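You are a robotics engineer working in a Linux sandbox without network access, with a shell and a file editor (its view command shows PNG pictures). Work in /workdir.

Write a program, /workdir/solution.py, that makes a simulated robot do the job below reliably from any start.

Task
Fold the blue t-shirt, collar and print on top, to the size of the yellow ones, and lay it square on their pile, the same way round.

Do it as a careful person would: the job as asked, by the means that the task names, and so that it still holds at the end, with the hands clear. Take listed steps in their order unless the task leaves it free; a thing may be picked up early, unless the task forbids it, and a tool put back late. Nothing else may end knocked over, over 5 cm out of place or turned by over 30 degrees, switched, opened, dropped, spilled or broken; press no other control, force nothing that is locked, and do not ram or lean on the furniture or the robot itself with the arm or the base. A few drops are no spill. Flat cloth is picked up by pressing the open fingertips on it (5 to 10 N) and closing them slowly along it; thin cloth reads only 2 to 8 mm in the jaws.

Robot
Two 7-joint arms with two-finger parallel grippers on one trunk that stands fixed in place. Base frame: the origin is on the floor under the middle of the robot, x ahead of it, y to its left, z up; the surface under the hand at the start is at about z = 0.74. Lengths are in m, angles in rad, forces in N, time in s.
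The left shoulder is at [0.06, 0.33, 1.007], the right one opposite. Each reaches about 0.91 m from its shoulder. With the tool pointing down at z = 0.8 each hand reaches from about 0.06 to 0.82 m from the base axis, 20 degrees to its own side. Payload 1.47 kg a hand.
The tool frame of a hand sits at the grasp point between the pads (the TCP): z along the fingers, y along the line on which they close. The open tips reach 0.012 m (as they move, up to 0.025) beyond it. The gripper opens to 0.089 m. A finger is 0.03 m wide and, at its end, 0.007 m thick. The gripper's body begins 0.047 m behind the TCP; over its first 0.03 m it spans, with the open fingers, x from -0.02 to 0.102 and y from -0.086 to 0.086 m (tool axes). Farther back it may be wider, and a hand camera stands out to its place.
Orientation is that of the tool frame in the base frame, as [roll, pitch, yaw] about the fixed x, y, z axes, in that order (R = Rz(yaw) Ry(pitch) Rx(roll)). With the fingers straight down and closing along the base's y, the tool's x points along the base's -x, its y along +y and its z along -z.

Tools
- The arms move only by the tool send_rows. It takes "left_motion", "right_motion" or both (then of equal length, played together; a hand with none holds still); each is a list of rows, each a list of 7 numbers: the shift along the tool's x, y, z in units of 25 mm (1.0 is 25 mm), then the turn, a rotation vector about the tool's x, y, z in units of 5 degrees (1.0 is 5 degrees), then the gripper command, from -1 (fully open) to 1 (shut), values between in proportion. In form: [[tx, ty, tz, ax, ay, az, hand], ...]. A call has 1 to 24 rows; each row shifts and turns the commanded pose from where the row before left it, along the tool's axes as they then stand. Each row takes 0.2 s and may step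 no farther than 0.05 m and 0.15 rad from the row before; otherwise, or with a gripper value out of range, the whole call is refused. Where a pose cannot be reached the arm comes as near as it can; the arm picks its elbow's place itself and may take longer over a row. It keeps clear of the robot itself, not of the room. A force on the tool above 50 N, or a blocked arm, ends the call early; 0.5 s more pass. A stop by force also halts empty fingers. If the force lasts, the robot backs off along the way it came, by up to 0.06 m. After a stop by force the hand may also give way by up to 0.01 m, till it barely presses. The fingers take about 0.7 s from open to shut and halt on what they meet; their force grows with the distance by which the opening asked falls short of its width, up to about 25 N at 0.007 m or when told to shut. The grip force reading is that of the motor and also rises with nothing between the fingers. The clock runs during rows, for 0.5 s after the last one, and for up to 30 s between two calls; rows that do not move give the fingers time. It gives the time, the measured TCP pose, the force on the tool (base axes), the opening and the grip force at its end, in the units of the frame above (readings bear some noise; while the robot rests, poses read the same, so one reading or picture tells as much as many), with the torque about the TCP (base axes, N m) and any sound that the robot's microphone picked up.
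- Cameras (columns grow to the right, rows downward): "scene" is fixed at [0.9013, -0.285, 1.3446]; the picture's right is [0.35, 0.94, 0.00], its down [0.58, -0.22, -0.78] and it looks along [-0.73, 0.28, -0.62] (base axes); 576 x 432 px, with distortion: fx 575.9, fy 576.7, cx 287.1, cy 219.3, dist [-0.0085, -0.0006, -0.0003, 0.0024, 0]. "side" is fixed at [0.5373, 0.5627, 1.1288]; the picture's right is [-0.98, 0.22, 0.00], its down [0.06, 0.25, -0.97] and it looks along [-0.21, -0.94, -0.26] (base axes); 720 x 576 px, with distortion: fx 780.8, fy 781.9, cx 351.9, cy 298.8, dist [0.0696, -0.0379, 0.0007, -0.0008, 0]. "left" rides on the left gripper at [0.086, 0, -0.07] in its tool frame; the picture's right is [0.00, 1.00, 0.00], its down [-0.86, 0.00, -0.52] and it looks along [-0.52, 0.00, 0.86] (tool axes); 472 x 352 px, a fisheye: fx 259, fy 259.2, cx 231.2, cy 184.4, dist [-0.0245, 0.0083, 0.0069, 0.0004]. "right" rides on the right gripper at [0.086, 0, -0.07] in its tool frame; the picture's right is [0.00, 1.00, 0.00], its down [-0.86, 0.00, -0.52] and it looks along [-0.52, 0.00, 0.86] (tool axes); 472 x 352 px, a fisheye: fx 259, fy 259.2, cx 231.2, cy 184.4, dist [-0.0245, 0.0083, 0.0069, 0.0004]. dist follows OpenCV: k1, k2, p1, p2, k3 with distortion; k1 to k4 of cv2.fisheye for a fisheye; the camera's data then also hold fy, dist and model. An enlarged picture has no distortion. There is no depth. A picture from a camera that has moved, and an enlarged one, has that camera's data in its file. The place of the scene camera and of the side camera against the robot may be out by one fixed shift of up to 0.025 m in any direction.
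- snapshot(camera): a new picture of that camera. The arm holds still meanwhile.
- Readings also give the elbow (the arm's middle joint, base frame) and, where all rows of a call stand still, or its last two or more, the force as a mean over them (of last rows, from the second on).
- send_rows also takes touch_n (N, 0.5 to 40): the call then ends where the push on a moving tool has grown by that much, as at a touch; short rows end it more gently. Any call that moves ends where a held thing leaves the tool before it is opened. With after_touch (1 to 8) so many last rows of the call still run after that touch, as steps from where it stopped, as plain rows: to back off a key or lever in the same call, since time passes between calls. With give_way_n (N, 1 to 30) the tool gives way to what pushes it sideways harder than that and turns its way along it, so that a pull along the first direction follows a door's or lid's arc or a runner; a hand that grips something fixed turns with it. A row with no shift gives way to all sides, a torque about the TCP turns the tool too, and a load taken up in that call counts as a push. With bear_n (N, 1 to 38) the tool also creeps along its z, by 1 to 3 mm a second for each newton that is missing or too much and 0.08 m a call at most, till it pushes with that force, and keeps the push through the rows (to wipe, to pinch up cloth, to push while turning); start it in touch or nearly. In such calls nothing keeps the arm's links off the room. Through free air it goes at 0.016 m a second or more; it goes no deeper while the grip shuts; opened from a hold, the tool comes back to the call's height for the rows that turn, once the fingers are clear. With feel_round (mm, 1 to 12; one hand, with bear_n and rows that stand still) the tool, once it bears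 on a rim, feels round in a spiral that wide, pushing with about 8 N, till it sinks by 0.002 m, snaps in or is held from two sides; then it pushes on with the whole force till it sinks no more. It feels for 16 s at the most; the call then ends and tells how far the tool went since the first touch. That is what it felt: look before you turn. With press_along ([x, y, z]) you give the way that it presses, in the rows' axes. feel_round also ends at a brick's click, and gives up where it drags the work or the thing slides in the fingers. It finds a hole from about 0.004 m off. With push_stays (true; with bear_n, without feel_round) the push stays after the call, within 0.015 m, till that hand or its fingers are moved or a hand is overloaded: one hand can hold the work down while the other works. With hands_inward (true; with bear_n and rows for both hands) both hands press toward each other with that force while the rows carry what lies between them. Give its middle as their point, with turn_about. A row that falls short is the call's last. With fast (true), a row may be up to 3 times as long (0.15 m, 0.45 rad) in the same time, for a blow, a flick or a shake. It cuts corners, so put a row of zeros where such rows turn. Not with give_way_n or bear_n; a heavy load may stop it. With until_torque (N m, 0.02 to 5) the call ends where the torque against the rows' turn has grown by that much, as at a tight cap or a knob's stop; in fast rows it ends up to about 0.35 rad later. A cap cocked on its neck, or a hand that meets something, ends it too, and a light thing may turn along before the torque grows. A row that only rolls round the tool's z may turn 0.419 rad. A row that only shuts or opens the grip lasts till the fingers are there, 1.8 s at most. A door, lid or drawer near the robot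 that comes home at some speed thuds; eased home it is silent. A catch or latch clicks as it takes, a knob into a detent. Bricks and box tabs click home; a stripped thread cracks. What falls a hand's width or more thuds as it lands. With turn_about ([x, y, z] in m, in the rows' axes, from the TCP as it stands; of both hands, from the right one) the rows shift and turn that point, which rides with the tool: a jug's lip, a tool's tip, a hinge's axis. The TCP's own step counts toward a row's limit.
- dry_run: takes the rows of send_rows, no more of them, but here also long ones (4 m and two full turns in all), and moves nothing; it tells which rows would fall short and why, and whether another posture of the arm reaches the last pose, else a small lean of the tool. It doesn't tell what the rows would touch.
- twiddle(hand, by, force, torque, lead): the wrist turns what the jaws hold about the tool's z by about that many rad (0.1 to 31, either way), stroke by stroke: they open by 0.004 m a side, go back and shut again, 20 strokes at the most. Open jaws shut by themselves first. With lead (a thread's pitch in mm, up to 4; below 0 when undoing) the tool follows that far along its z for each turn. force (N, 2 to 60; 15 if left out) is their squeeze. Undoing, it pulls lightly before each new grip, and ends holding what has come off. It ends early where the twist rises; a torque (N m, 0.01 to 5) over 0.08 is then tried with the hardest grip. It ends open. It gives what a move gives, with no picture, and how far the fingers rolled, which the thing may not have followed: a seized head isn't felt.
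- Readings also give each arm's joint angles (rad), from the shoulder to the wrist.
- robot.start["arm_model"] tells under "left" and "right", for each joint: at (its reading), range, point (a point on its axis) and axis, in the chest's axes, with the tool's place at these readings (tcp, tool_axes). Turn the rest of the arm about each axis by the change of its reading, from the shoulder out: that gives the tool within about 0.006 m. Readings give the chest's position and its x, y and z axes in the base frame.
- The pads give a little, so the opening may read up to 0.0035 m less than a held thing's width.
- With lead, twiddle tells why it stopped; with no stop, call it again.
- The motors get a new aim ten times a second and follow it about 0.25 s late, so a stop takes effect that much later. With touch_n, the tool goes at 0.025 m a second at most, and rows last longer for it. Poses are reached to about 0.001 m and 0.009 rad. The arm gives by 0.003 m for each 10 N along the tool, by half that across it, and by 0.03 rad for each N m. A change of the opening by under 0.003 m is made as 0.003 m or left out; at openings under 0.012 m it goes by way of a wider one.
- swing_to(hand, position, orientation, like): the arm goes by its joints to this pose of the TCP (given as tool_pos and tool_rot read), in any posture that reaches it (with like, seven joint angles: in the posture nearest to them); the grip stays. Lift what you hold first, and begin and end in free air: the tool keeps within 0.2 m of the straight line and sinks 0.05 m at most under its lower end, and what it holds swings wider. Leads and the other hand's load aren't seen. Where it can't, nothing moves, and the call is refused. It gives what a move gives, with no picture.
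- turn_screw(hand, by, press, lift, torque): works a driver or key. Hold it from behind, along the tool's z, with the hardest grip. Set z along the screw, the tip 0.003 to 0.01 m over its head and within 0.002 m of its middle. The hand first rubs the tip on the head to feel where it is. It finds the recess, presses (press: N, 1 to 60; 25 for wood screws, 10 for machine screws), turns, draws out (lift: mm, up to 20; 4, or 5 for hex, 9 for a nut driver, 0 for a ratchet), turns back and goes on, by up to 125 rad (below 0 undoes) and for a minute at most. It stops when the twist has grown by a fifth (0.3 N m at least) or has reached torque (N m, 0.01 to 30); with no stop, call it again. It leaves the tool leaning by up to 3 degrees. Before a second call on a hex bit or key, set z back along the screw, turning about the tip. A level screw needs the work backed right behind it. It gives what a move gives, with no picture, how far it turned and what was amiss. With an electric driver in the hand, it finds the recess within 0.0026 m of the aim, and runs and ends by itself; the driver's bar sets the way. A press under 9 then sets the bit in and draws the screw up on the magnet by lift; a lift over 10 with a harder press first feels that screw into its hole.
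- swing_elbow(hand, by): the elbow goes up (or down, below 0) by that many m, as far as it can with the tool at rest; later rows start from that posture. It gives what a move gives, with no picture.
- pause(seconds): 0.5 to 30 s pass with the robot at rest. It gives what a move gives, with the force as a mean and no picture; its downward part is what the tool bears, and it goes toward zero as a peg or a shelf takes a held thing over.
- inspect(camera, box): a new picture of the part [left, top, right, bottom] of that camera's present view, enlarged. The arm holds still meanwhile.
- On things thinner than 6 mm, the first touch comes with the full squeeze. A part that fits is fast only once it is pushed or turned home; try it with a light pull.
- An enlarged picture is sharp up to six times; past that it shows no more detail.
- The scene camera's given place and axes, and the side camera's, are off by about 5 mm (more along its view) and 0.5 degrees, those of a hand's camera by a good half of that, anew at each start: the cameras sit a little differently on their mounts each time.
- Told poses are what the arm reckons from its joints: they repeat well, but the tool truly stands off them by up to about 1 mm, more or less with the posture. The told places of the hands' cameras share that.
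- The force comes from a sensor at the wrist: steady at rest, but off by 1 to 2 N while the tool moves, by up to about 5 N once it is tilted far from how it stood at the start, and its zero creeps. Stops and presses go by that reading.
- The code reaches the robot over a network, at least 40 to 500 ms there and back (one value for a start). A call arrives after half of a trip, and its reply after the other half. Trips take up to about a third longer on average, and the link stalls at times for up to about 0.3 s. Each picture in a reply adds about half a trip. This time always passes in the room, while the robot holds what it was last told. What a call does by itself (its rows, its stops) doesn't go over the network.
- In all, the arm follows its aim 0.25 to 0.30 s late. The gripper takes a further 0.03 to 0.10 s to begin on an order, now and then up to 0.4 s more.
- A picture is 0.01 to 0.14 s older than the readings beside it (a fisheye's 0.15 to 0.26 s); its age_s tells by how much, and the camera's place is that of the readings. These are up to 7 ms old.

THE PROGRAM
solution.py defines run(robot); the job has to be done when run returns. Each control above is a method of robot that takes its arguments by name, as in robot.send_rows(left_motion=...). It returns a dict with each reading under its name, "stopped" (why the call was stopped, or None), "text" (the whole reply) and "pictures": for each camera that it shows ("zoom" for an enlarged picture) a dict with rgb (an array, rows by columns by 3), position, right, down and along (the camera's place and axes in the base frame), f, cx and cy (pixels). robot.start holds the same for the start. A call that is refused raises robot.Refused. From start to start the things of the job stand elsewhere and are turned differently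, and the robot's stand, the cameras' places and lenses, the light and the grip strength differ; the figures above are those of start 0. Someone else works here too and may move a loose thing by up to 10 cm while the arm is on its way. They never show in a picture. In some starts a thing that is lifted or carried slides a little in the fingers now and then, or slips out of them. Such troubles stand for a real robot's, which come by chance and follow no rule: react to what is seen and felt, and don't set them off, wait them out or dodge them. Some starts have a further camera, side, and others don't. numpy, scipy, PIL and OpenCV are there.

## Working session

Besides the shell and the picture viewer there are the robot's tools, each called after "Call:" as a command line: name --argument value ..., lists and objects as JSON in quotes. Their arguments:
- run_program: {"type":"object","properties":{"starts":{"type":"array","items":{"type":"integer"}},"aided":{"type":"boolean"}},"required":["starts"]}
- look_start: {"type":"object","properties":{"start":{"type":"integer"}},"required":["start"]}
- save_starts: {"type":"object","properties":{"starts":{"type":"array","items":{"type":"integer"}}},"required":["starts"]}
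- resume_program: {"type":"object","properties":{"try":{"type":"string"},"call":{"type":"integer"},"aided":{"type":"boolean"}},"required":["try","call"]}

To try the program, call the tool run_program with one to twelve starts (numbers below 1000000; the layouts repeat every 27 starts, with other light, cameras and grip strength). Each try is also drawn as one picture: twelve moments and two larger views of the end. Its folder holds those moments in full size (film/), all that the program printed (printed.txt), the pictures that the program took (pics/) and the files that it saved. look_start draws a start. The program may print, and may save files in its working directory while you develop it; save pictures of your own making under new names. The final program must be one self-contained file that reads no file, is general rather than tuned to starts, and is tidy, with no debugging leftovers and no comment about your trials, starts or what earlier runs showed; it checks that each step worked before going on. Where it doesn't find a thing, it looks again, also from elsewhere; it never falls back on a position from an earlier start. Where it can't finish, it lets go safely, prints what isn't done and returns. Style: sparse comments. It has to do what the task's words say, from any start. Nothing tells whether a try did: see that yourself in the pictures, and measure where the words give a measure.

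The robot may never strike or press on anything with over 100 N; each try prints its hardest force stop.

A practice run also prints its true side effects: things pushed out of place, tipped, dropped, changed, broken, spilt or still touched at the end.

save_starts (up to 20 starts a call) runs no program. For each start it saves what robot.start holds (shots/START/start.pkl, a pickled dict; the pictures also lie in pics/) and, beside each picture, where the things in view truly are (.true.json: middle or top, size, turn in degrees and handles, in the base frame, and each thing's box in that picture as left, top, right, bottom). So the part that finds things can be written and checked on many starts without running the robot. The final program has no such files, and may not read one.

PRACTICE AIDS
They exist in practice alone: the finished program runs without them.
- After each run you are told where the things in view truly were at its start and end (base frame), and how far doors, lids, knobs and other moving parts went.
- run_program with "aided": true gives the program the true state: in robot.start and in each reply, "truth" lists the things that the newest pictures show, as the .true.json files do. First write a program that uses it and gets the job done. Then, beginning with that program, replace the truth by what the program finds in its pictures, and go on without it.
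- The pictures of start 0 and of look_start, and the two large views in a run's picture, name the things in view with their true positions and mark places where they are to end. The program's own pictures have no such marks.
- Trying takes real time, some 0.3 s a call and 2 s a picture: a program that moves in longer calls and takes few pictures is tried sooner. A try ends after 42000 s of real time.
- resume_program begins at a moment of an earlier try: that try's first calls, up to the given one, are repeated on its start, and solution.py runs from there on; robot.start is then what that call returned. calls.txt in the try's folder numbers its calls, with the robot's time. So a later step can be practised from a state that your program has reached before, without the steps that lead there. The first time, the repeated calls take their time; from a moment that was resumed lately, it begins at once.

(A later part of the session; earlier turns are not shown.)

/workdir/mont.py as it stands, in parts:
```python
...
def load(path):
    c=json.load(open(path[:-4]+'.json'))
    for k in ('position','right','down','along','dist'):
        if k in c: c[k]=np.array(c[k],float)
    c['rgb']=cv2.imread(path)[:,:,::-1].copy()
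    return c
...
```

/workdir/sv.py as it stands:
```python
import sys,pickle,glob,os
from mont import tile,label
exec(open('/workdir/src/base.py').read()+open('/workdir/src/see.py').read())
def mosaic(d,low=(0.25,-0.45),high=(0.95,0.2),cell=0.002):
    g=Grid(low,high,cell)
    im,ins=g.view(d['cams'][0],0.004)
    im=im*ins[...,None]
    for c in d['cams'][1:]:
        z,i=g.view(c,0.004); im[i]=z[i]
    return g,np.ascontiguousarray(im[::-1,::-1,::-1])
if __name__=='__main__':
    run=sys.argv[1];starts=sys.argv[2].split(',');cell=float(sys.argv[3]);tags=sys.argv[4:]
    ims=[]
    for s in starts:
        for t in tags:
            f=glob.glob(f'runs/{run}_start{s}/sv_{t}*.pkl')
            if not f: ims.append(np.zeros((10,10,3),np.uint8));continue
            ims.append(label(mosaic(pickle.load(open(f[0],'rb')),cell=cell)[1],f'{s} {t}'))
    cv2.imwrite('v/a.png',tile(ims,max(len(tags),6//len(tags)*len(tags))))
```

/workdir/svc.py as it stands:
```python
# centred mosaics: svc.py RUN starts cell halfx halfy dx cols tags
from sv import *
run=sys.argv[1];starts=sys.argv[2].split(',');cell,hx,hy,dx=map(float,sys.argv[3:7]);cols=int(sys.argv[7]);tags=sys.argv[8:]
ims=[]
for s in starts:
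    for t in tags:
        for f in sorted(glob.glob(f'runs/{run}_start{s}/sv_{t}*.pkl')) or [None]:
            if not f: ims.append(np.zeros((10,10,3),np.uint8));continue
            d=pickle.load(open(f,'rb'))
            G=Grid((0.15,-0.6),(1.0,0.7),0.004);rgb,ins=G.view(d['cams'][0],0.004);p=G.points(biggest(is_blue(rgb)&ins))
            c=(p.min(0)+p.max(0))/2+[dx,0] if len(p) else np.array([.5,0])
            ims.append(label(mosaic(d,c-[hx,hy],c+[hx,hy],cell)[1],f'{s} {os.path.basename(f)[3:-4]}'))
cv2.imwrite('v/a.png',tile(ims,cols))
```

View /workdir/v/a.png

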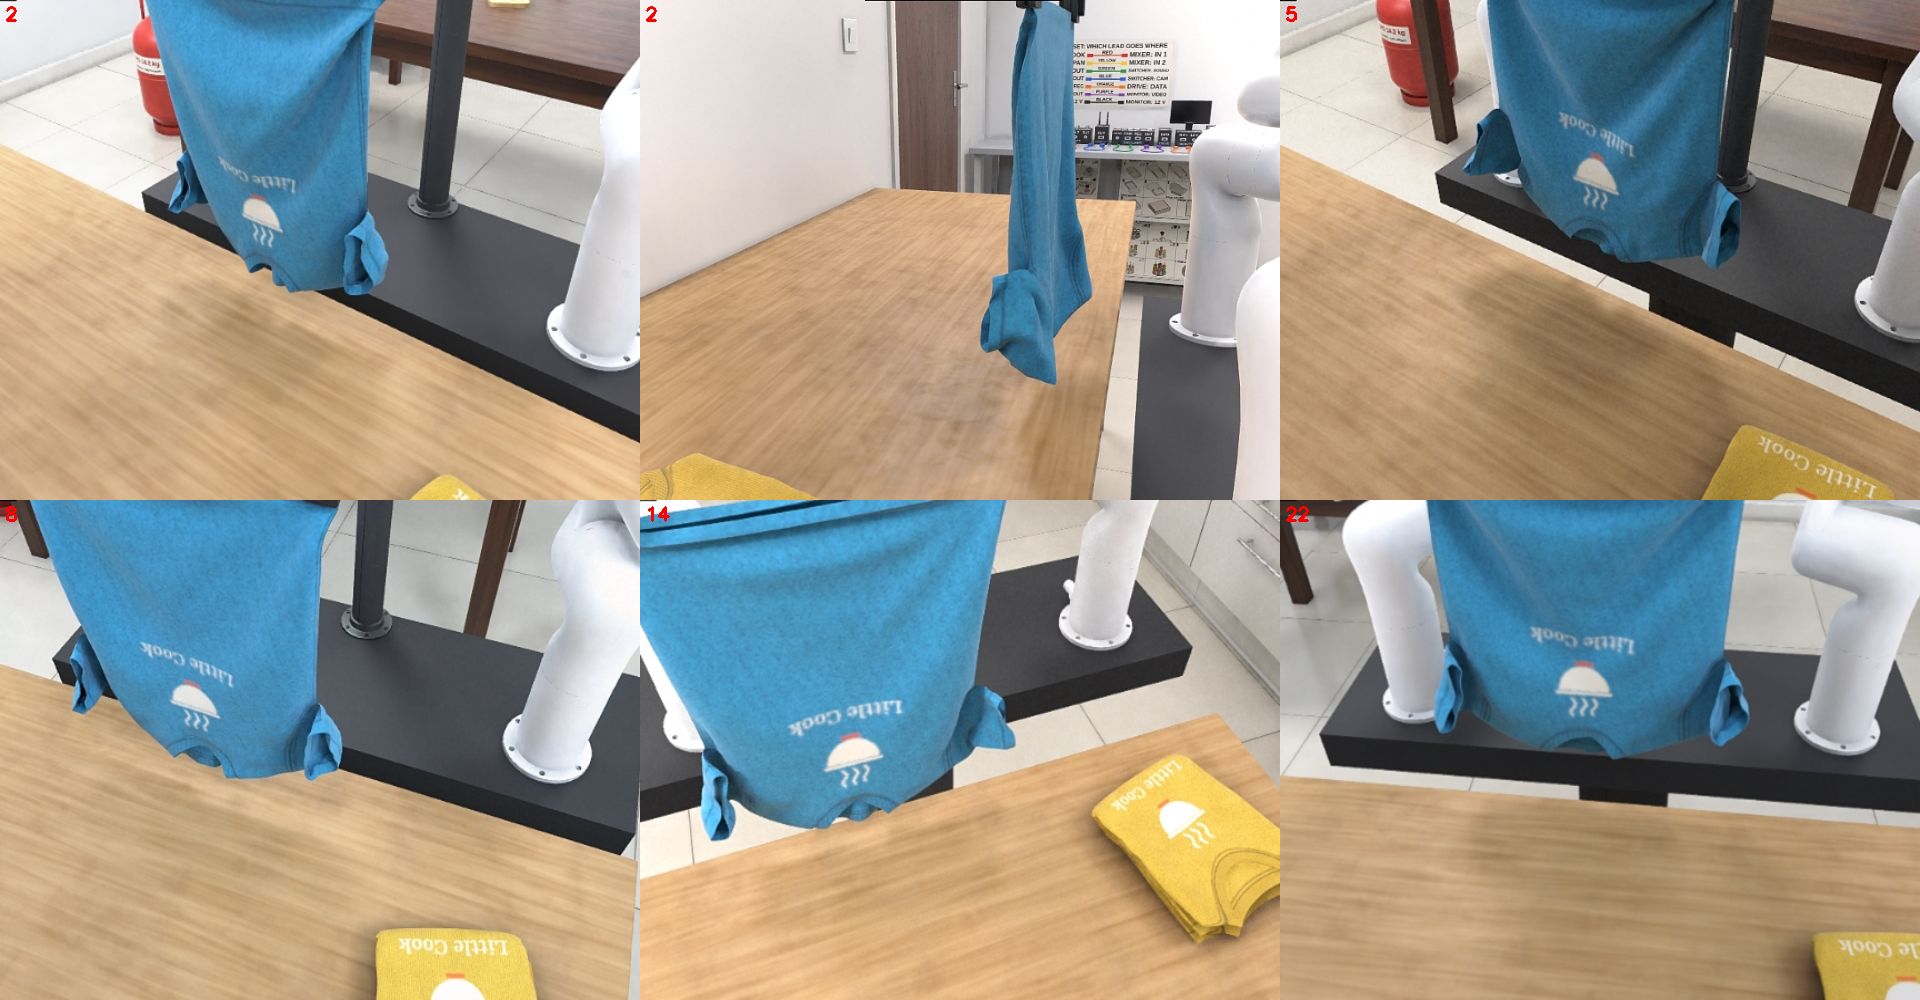

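```bash
cd /workdir && for s in 1 5 6 8 14 21 22 23 24; do echo $s $(grep PINCH runs/006_start$s/log.txt | sed 's/.*} \(\[[^]]*\]\) gap.*/\1/' | tr '\n' ' '); done; python3 svc.py 006 5,8,14,21,22,23,24,1 0.001 0.24 0.16 0 4 5 ; sed -n '/2flat/,/4sides/p' runs/006_start22/log.txt | cut -c1-250 | grep -v SURVEY
```

```text
1 [0.0073, 0.0051] [0.0024, 0.0027] [0.0043] [0.0] [0.0024] [0.0] [0.0, 0.0] [0.0]
5 [0.0072, 0.0056] [0.0023, 0.0044] [0.006] [0.0] [0.0044] [0.0] [0.0, 0.0] [0.0]
6 [0.0065, 0.0053] [0.0049, 0.0023] [0.0068] [0.0] [0.0023] [0.0] [0.0, 0.0] [0.0, 0.0]
8 [0.0067, 0.0055] [0.0052, 0.0029] [0.0049] [0.0] [0.0029] [0.0] [0.0] [0.0]
14 [0.0059, 0.0053] [0.0047, 0.0059] [0.0056] [0.0] [0.0043] [0.0] [0.0015, 0.0]
21 [0.0071, 0.0051] [0.0024, 0.002] [0.0037] [0.0] [0.0037] [0.0] [0.0] [0.0]
22 [0.0067, 0.0048] [0.0024, 0.0035] [0.0045] [0.0] [0.0035] [0.0] [0.0, 0.0] [0.0]
23 [0.0068, 0.0053] [0.0053, 0.0025] [0.0037] [0.0] [0.0031] [0.0] [0.0, 0.0] [0.0, 0.0]
24 [0.0068, 0.0051] [0.0025, 0.0051] [0.0029] [0.0] [0.0025] [0.0] [0.0, 0.0]
 38 send_[12] t=75.8 real=6 L 0.328 0.468 1.173 w0.0883 F[0.1, 0.4, 0.2] | R 0.458 -0.229 0.773 w0.0403 F[-0.2, 0.1, 0.2] 
 39 send_[5] t=78.6 real=44 L 0.328 0.468 1.174 w0.0883 F[0.0, 0.4, 0.1] | R 0.460 -0.227 0.769 w0.0045 F[0.3, 0.8, 6.4] 
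PINCH {'right': (array([ 0.45797132, -0.2299738 ]), -3.1427817136714955)} [0.0045] gap 0.39869920131275716 [[-0.0531, 0.3501, 1.282], [0.143, -0.222, 1.2711]]
 40 send_[12] t=82.5 real=76 L 0.328 0.468 1.174 w0.0883 F[0.1, 0.2, 0.1] | R 0.456 -0.036 0.772 w0.0045 F[-0.3, 0.3, -0.1] 
 41 send_[7] t=84.6 real=30 L 0.329 0.468 1.174 w0.0883 F[0.2, 0.1, 0.1] | R 0.455 -0.013 0.892 w0.0397 F[-0.3, 0.3, -0.7] 
 42 send_[14] t=88.1 real=6 L 0.328 0.468 1.174 w0.0883 F[0.2, 0.1, 0.3] | R 0.722 -0.190 0.774 w0.0397 F[0.0, -0.1, 0.2] 
 43 send_[5] t=90.8 real=23 L 0.328 0.468 1.174 w0.0883 F[0.3, 0.0, 0.3] | R 0.723 -0.190 0.765 w0.0000 F[-0.3, 0.0, 6.2] 
PINCH {'right': (array([ 0.72200953, -0.18997622]), -3.1427817136714955)} [0.0] gap 0.45951393769992954 [[-0.0531, 0.3501, 1.282], [0.308, -0.1979, 1.1051]]
 44 send_[6] t=92.5 real=2 L 0.328 0.468 1.174 w0.0883 F[-0.1, 0.2, 0.1] | R 0.721 -0.128 0.805 w0.0000 F[0.1, 0.1, -0.3] ['right hand out of reach, approached as far as the arm can: row 4 (row 4: the arm is stretched; short by 0.027 m and 0.105 rad)
 45 send_[7] t=93.8 real=1 L 0.328 0.468 1.174 w0.0883 F[0.0, 0.3, 0.1] | R 0.719 -0.126 0.809 w0.0400 F[0.0, 0.1, -0.6] ['right hand out of reach, approached as far as the arm can: row 3 (row 3: the arm is stretched; short by 0.005 m and 0.0 rad)']
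 46 send_[14] t=94.7 real=1 L 0.328 0.468 1.174 w0.0883 F[-0.1, 0.1, 0.0] | R 0.717 -0.128 0.837 w0.0400 F[0.0, 0.0, -0.2] ['right hand out of reach, approached as far as the arm can: row 1 (row 1: the arm is stretched; short by 0.01 m and 0.0 rad)']
 47 pause[0] t=95.8 real=1 L 0.328 0.468 1.174 w0.0883 F[0.0, 0.1, -0.1] | R 0.717 -0.127 0.838 w0.0403 F[0.0, 0.1, -0.4] 
 53 send_[16] t=101.7 real=3 L 0.328 0.468 1.174 w0.0883 F[0.2, 0.2, 0.1] | R 0.331 -0.471 1.173 w0.0888 F[0.0, -0.1, -0.3] 
 54 send_[14] t=105.4 real=11 L 0.454 0.154 0.773 w0.0403 F[0.0, 0.2, 0.2] | R 0.331 -0.471 1.173 w0.0888 F[-0.1, 0.0, 0.0] 
 55 send_[5] t=108.3 real=67 L 0.456 0.153 0.768 w0.0035 F[0.2, -0.9, 7.7] | R 0.331 -0.471 1.173 w0.0888 F[-0.1, 0.0, -0.1] 
PINCH {'left': (array([0.455788  , 0.15600262]), 3.1404035935080907)} [0.0035] gap 0.3789493682971887 [[0.178, 0.2921, 1.277], [-0.05, -0.466, 1.2481]]
 56 send_[12] t=111.3 real=70 L 0.454 -0.072 0.773 w0.0035 F[-0.2, 0.6, 2.8] | R 0.331 -0.471 1.173 w0.0888 F[0.0, 0.0, -0.2] 
 57 send_[7] t=113.5 real=38 L 0.454 -0.093 0.891 w0.0400 F[-0.6, 0.8, 0.1] | R 0.331 -0.471 1.173 w0.0888 F[0.1, -0.1, -0.2] 
 58 send_[14] t=117.7 real=3 L 0.722 0.098 0.774 w0.0400 F[0.0, 0.0, 0.3] | R 0.331 -0.471 1.173 w0.0888 F[-0.2, 0.1, -0.1] 
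 59 send_[5] t=119.8 real=2 L 0.722 0.098 0.764 w0.0000 F[-0.5, 1.2, 2.7] | R 0.331 -0.471 1.173 w0.0888 F[-0.2, 0.1, 0.0] 
PINCH {'left': (array([0.7209905 , 0.09902379]), 3.1404035935080907)} [0.0] gap 0.4390714180420793 [[0.333, 0.2489, 1.0929], [-0.05, -0.466, 1.2481]]
 60 send_[6] t=121.7 real=2 L 0.718 0.067 0.802 w0.0000 F[-0.2, 0.2, 0.5] | R 0.331 -0.471 1.173 w0.0888 F[0.0, 0.2, 0.0] ['left hand out of reach, approached as far as the arm can: row 3 (row 3: the arm is stretched; short by 0.028 m and 0.122 rad)'
 61 send_[7] t=123.2 real=1 L 0.717 0.066 0.806 w0.0400 F[0.0, 0.2, 0.7] | R 0.331 -0.471 1.173 w0.0888 F[0.0, 0.2, 0.0] ['left hand out of reach, approached as far as the arm can: row 3 (row 3: the arm is stretched; short by 0.006 m and 0.0 rad)']
 62 send_[24] t=124.9 real=1 L 0.716 0.067 0.836 w0.0400 F[0.0, 0.2, 0.5] | R 0.330 -0.472 1.173 w0.0888 F[0.0, 0.1, 0.0] ['left hand out of reach, approached as far as the arm can: row 1 (row 1: the arm is stretched; short by 0.01 m and 0.0 rad)']
 63 send_[2] t=126.8 real=1 L 0.715 0.066 0.835 w0.0888 F[-0.2, 0.2, 0.8] | R 0.361 -0.386 1.178 w0.0888 F[0.0, 0.1, 0.2] 
 64 pause[0] t=127.9 real=1 L 0.716 0.066 0.835 w0.0888 F[-0.2, 0.2, 0.8] | R 0.361 -0.386 1.178 w0.0888 F[0.1, 0.2, 0.0] 
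```

View /workdir/v/a.png

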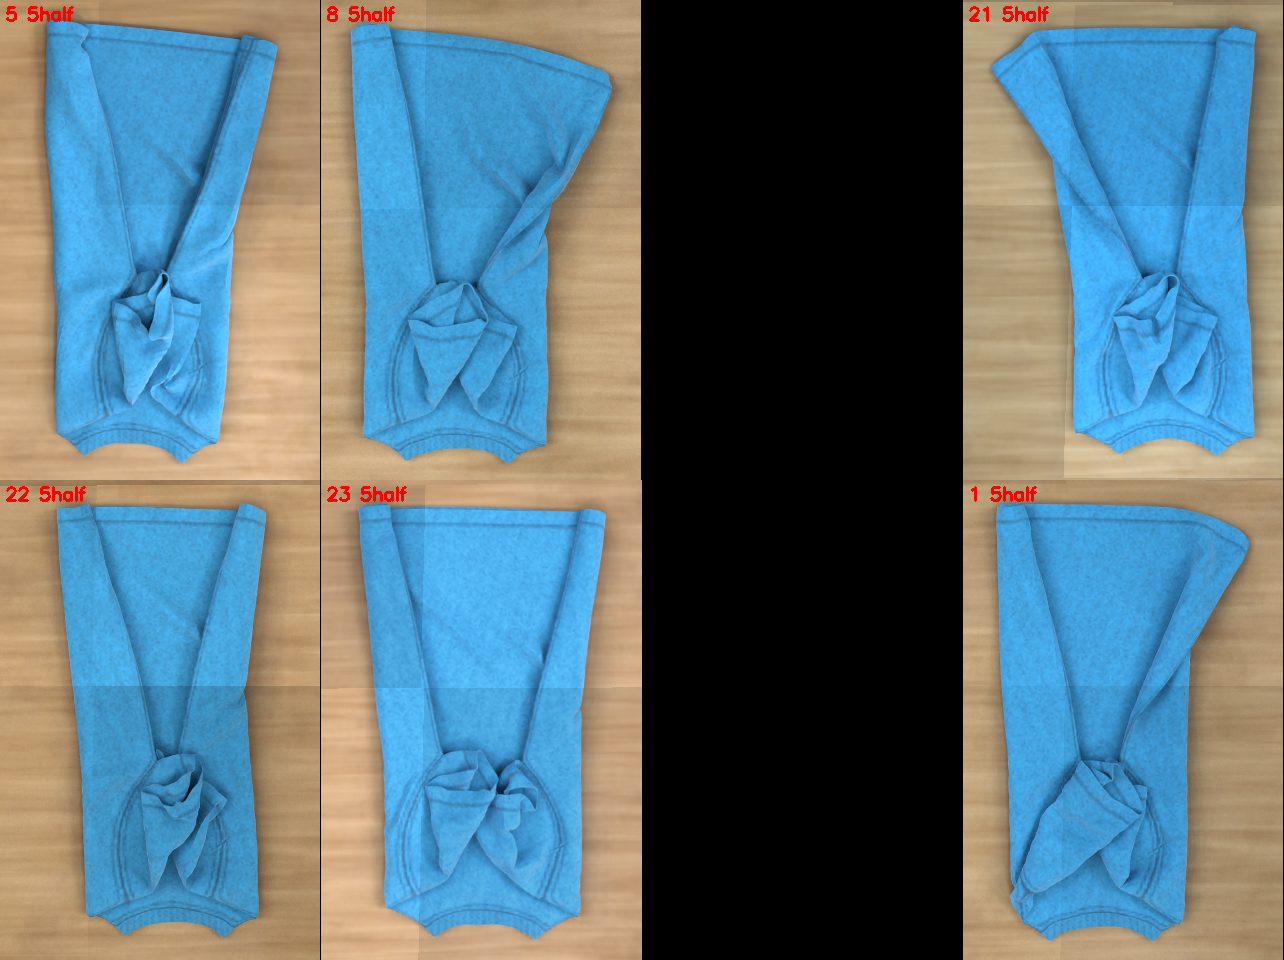

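```bash
cd /workdir && python3 - <<'EOF'
import pickle,numpy as np
s=pickle.load(open('shots/1/start.pkl','rb'))
for h in ('left','right'):
    m=s['arm_model'][h]
    print(h,{k:v for k,v in m.items() if k!='joints'} if isinstance(m,dict) else '')
    for j in m['joints']: print('  ',j)
print([k for k in s])
EOF
grep -h "reach" runs/006_start*/log.txt | sed 's/.*L \(.*\) w.*| R \([^w]*\)w.*\[.\(.*hand\).*(\(.*\)/\1 | \2 \3 \4/' | cut -c1-170 | grep -v stretched | head -20
```

```text
left {'at': [0.7025, -0.21502, -0.233, 2.02807, -0.05131, 1.32401, -2.6543], 'range': [[-3.05433, 3.05433], [-2.02458, 2.05949], [-3.05433, 3.05433], [-0.05236, 3.15905], [-3.05433, 3.05433], [-1.65806, 3.10669], [-3.05433, 3.05433]], 'point': [[0.06, 0.33, 0.0], [0.06, 0.33, 0.0], [0.0123, 0.3704, 0.2863], [0.0582, 0.3474, 0.2972], [0.3702, 0.1866, 0.2883], [0.3702, 0.1866, 0.2883], [0.4374, 0.1511, 0.1912]], 'axis': [[0.0, 0.0, -1.0], [0.6461, 0.7633, 0.0], [0.1629, -0.1379, -0.977], [0.4564, 0.8884, -0.0493], [-0.8568, 0.4538, 0.245], [0.4681, 0.8837, 0.0004], [0.0004, -0.0007, 1.0]], 'slides': [False, False, False, False, False, False, False], 'tcp': [0.4373, 0.1512, 0.0414], 'tool_axes': [[-1.0, -0.0002, 0.0004], [-0.0002, 1.0, 0.0007], [-0.0004, 0.0007, -1.0]]}
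0.330 0.470 1.175 | 0.754 -0.113 0.878  right hand 1 is at the shoulder); short by 0.018 m and 0.0 rad)']
0.330 0.470 1.176 | 0.753 -0.114 0.894  right hand 1 is at the shoulder); short by 0.031 m and 0.0 rad)']
0.332 0.471 1.174 | 0.719 -0.213 0.795  right hand 1 is at the shoulder); short by 0.006 m and 0.017 rad)']
0.332 0.471 1.174 | 0.719 -0.210 0.799  right hand 1 is at the shoulder); short by 0.004 m and 0.0 rad)']
0.332 0.471 1.174 | 0.718 -0.210 0.833  right hand 1 is at the shoulder); short by 0.008 m and 0.0 rad)']
0.331 0.470 1.175 | 0.764 -0.214 0.810  right hand 1 is at the shoulder); short by 0.012 m and 0.035 rad)']
0.330 0.471 1.175 | 0.762 -0.205 0.817  right hand 1 is at the shoulder); short by 0.004 m and 0.0 rad)']
0.330 0.470 1.175 | 0.761 -0.206 0.843  right hand 1 is at the shoulder); short by 0.009 m and 0.0 rad)']
0.575 0.273 1.230 | 0.581 0.121 1.228  right hand 1 is at the shoulder); short by 0.005 m and 0.0 rad)']
0.405 0.291 0.984 | 0.416 0.149 0.987  right hand 1 is at the shoulder); short by 0.011 m and 0.0 rad)']
0.405 0.292 1.029 | 0.418 0.147 0.994  right hand 1 is at the shoulder); short by 0.037 m and 0.0 rad)']
0.329 0.470 1.174 | 0.722 -0.186 0.809  right hand 1 is at the shoulder); short by 0.004 m and 0.017 rad)']
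0.329 0.470 1.174 | 0.721 -0.181 0.813  right hand 1 is at the shoulder); short by 0.003 m and 0.0 rad)']
0.329 0.470 1.174 | 0.720 -0.181 0.834  right hand 1 is at the shoulder); short by 0.015 m and 0.0 rad)']
0.562 0.321 1.053 | 0.601 0.176 1.050  right hand 1 is at the shoulder); short by 0.013 m and 0.017 rad)']
0.548 0.321 1.034 | 0.599 0.175 1.046  right hand 1 is at the shoulder); short by 0.018 m and 0.052 rad)']
0.548 0.322 1.042 | 0.600 0.174 1.052  right hand 1 is at the shoulder); short by 0.003 m and 0.0 rad)']
0.329 0.470 1.172 | 0.750 -0.107 0.847  right hand 1 is at the shoulder); short by 0.011 m and 0.0 rad)']
0.329 0.470 1.172 | 0.749 -0.108 0.867  right hand 1 is at the shoulder); short by 0.02 m and 0.0 rad)']
0.565 0.294 1.234 | 0.547 0.116 1.231  right hand 1 is at the shoulder); short by 0.031 m and 0.035 rad)']Traceback (most recent call last):
  File "<stdin>", line 6, in <module>
KeyError: 'joints'
```

```bash
cd /workdir && python3 - <<'EOF'
import pickle,numpy as np
for n in (1,14,0):
  s=pickle.load(open(f'shots/{n}/start.pkl','rb'))
  for h in ('right','left'):
    m=s['arm_model'][h]
    print(n,h,m['at'],m['range'][0],m['axis'][:2],m['tcp'])
print(s['arm_model']['right']['range'])
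EOF
grep -h -A3 "0.416 0.149 0.987" runs/006_start*/log.txt | cut -c1-600; grep -l "0.416 0.149 0.987" runs/006_start*/log.txt
```

```text
1 right [1.42052, -0.48922, -0.84945, 2.12354, -0.36826, 1.37026, -2.43159] [-3.05433, 3.05433] [[0.0, 0.0, 1.0], [-0.9887, 0.1498, 0.0]] [0.4242, -0.1852, 0.0307]
1 left [0.7025, -0.21502, -0.233, 2.02807, -0.05131, 1.32401, -2.6543] [-3.05433, 3.05433] [[0.0, 0.0, -1.0], [0.6461, 0.7633, 0.0]] [0.4373, 0.1512, 0.0414]
14 right [1.43606, -0.49934, -0.83165, 2.04326, -0.36477, 1.45683, -2.42967] [-3.05433, 3.05433] [[0.0, 0.0, 1.0], [-0.9909, 0.1344, 0.0]] [0.4235, -0.1869, 0.061]
14 left [1.0732, -0.50492, -0.41277, 2.12459, -0.19426, 1.4872, -2.42077] [-3.05433, 3.05433] [[0.0, 0.0, -1.0], [0.8787, 0.4773, 0.0]] [0.3582, 0.1581, 0.0801]
0 right [1.31947, -0.71262, -0.70162, 2.04326, -0.43878, 1.66976, -2.43718] [-3.05433, 3.05433] [[0.0, 0.0, 1.0], [-0.9686, 0.2487, 0.0]] [0.3868, -0.2545, 0.1055]
0 left [1.0568, -0.35744, -0.37123, 2.00852, -0.12811, 1.46869, -2.42025] [-3.05433, 3.05433] [[0.0, 0.0, -1.0], [0.8708, 0.4916, 0.0]] [0.3744, 0.1162, 0.0864]
[[-3.05433, 3.05433], [-2.02458, 2.05949], [-3.05433, 3.05433], [-0.05236, 3.15905], [-3.05433, 3.05433], [-1.65806, 3.10669], [-3.05433, 3.05433]]
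 81 send_[10] t=171.8 real=19 L 0.405 0.291 0.984 w0.0015 F[-0.4, -0.1, 0.3] | R 0.416 0.149 0.987 w0.0000 F[0.5, 0.0, 0.7] ['right hand out of reach, approached as far as the arm can: row 1 (row 1: joint 1 at its end (1 is at the shoulder); short by 0.011 m and 0.0 rad)']
 82 send_[7] t=174.4 real=18 L 0.405 0.292 1.029 w0.0400 F[-0.2, -0.1, 0.3] | R 0.418 0.147 0.994 w0.0400 F[0.5, -0.1, 0.8] ['right hand out of reach, approached as far as the arm can: row 5 (row 5: joint 1 at its end (1 is at the shoulder); short by 0.037 m and 0.0 rad)']
 83 send_[24] t=180.1 real=4 L 0.431 0.252 1.173 w0.0800 F[-0.2, 0.2, 0.7] | R 0.326 -0.471 1.172 w0.0887 F[0.6, -0.2, 0.3] 
 84 send_[2] t=181.3 real=1 L 0.437 0.244 1.184 w0.0887 F[0.5, 0.5, 0.8] | R 0.326 -0.471 1.172 w0.0887 F[0.7, -0.1, 0.3] 
runs/006_start14/log.txt
```

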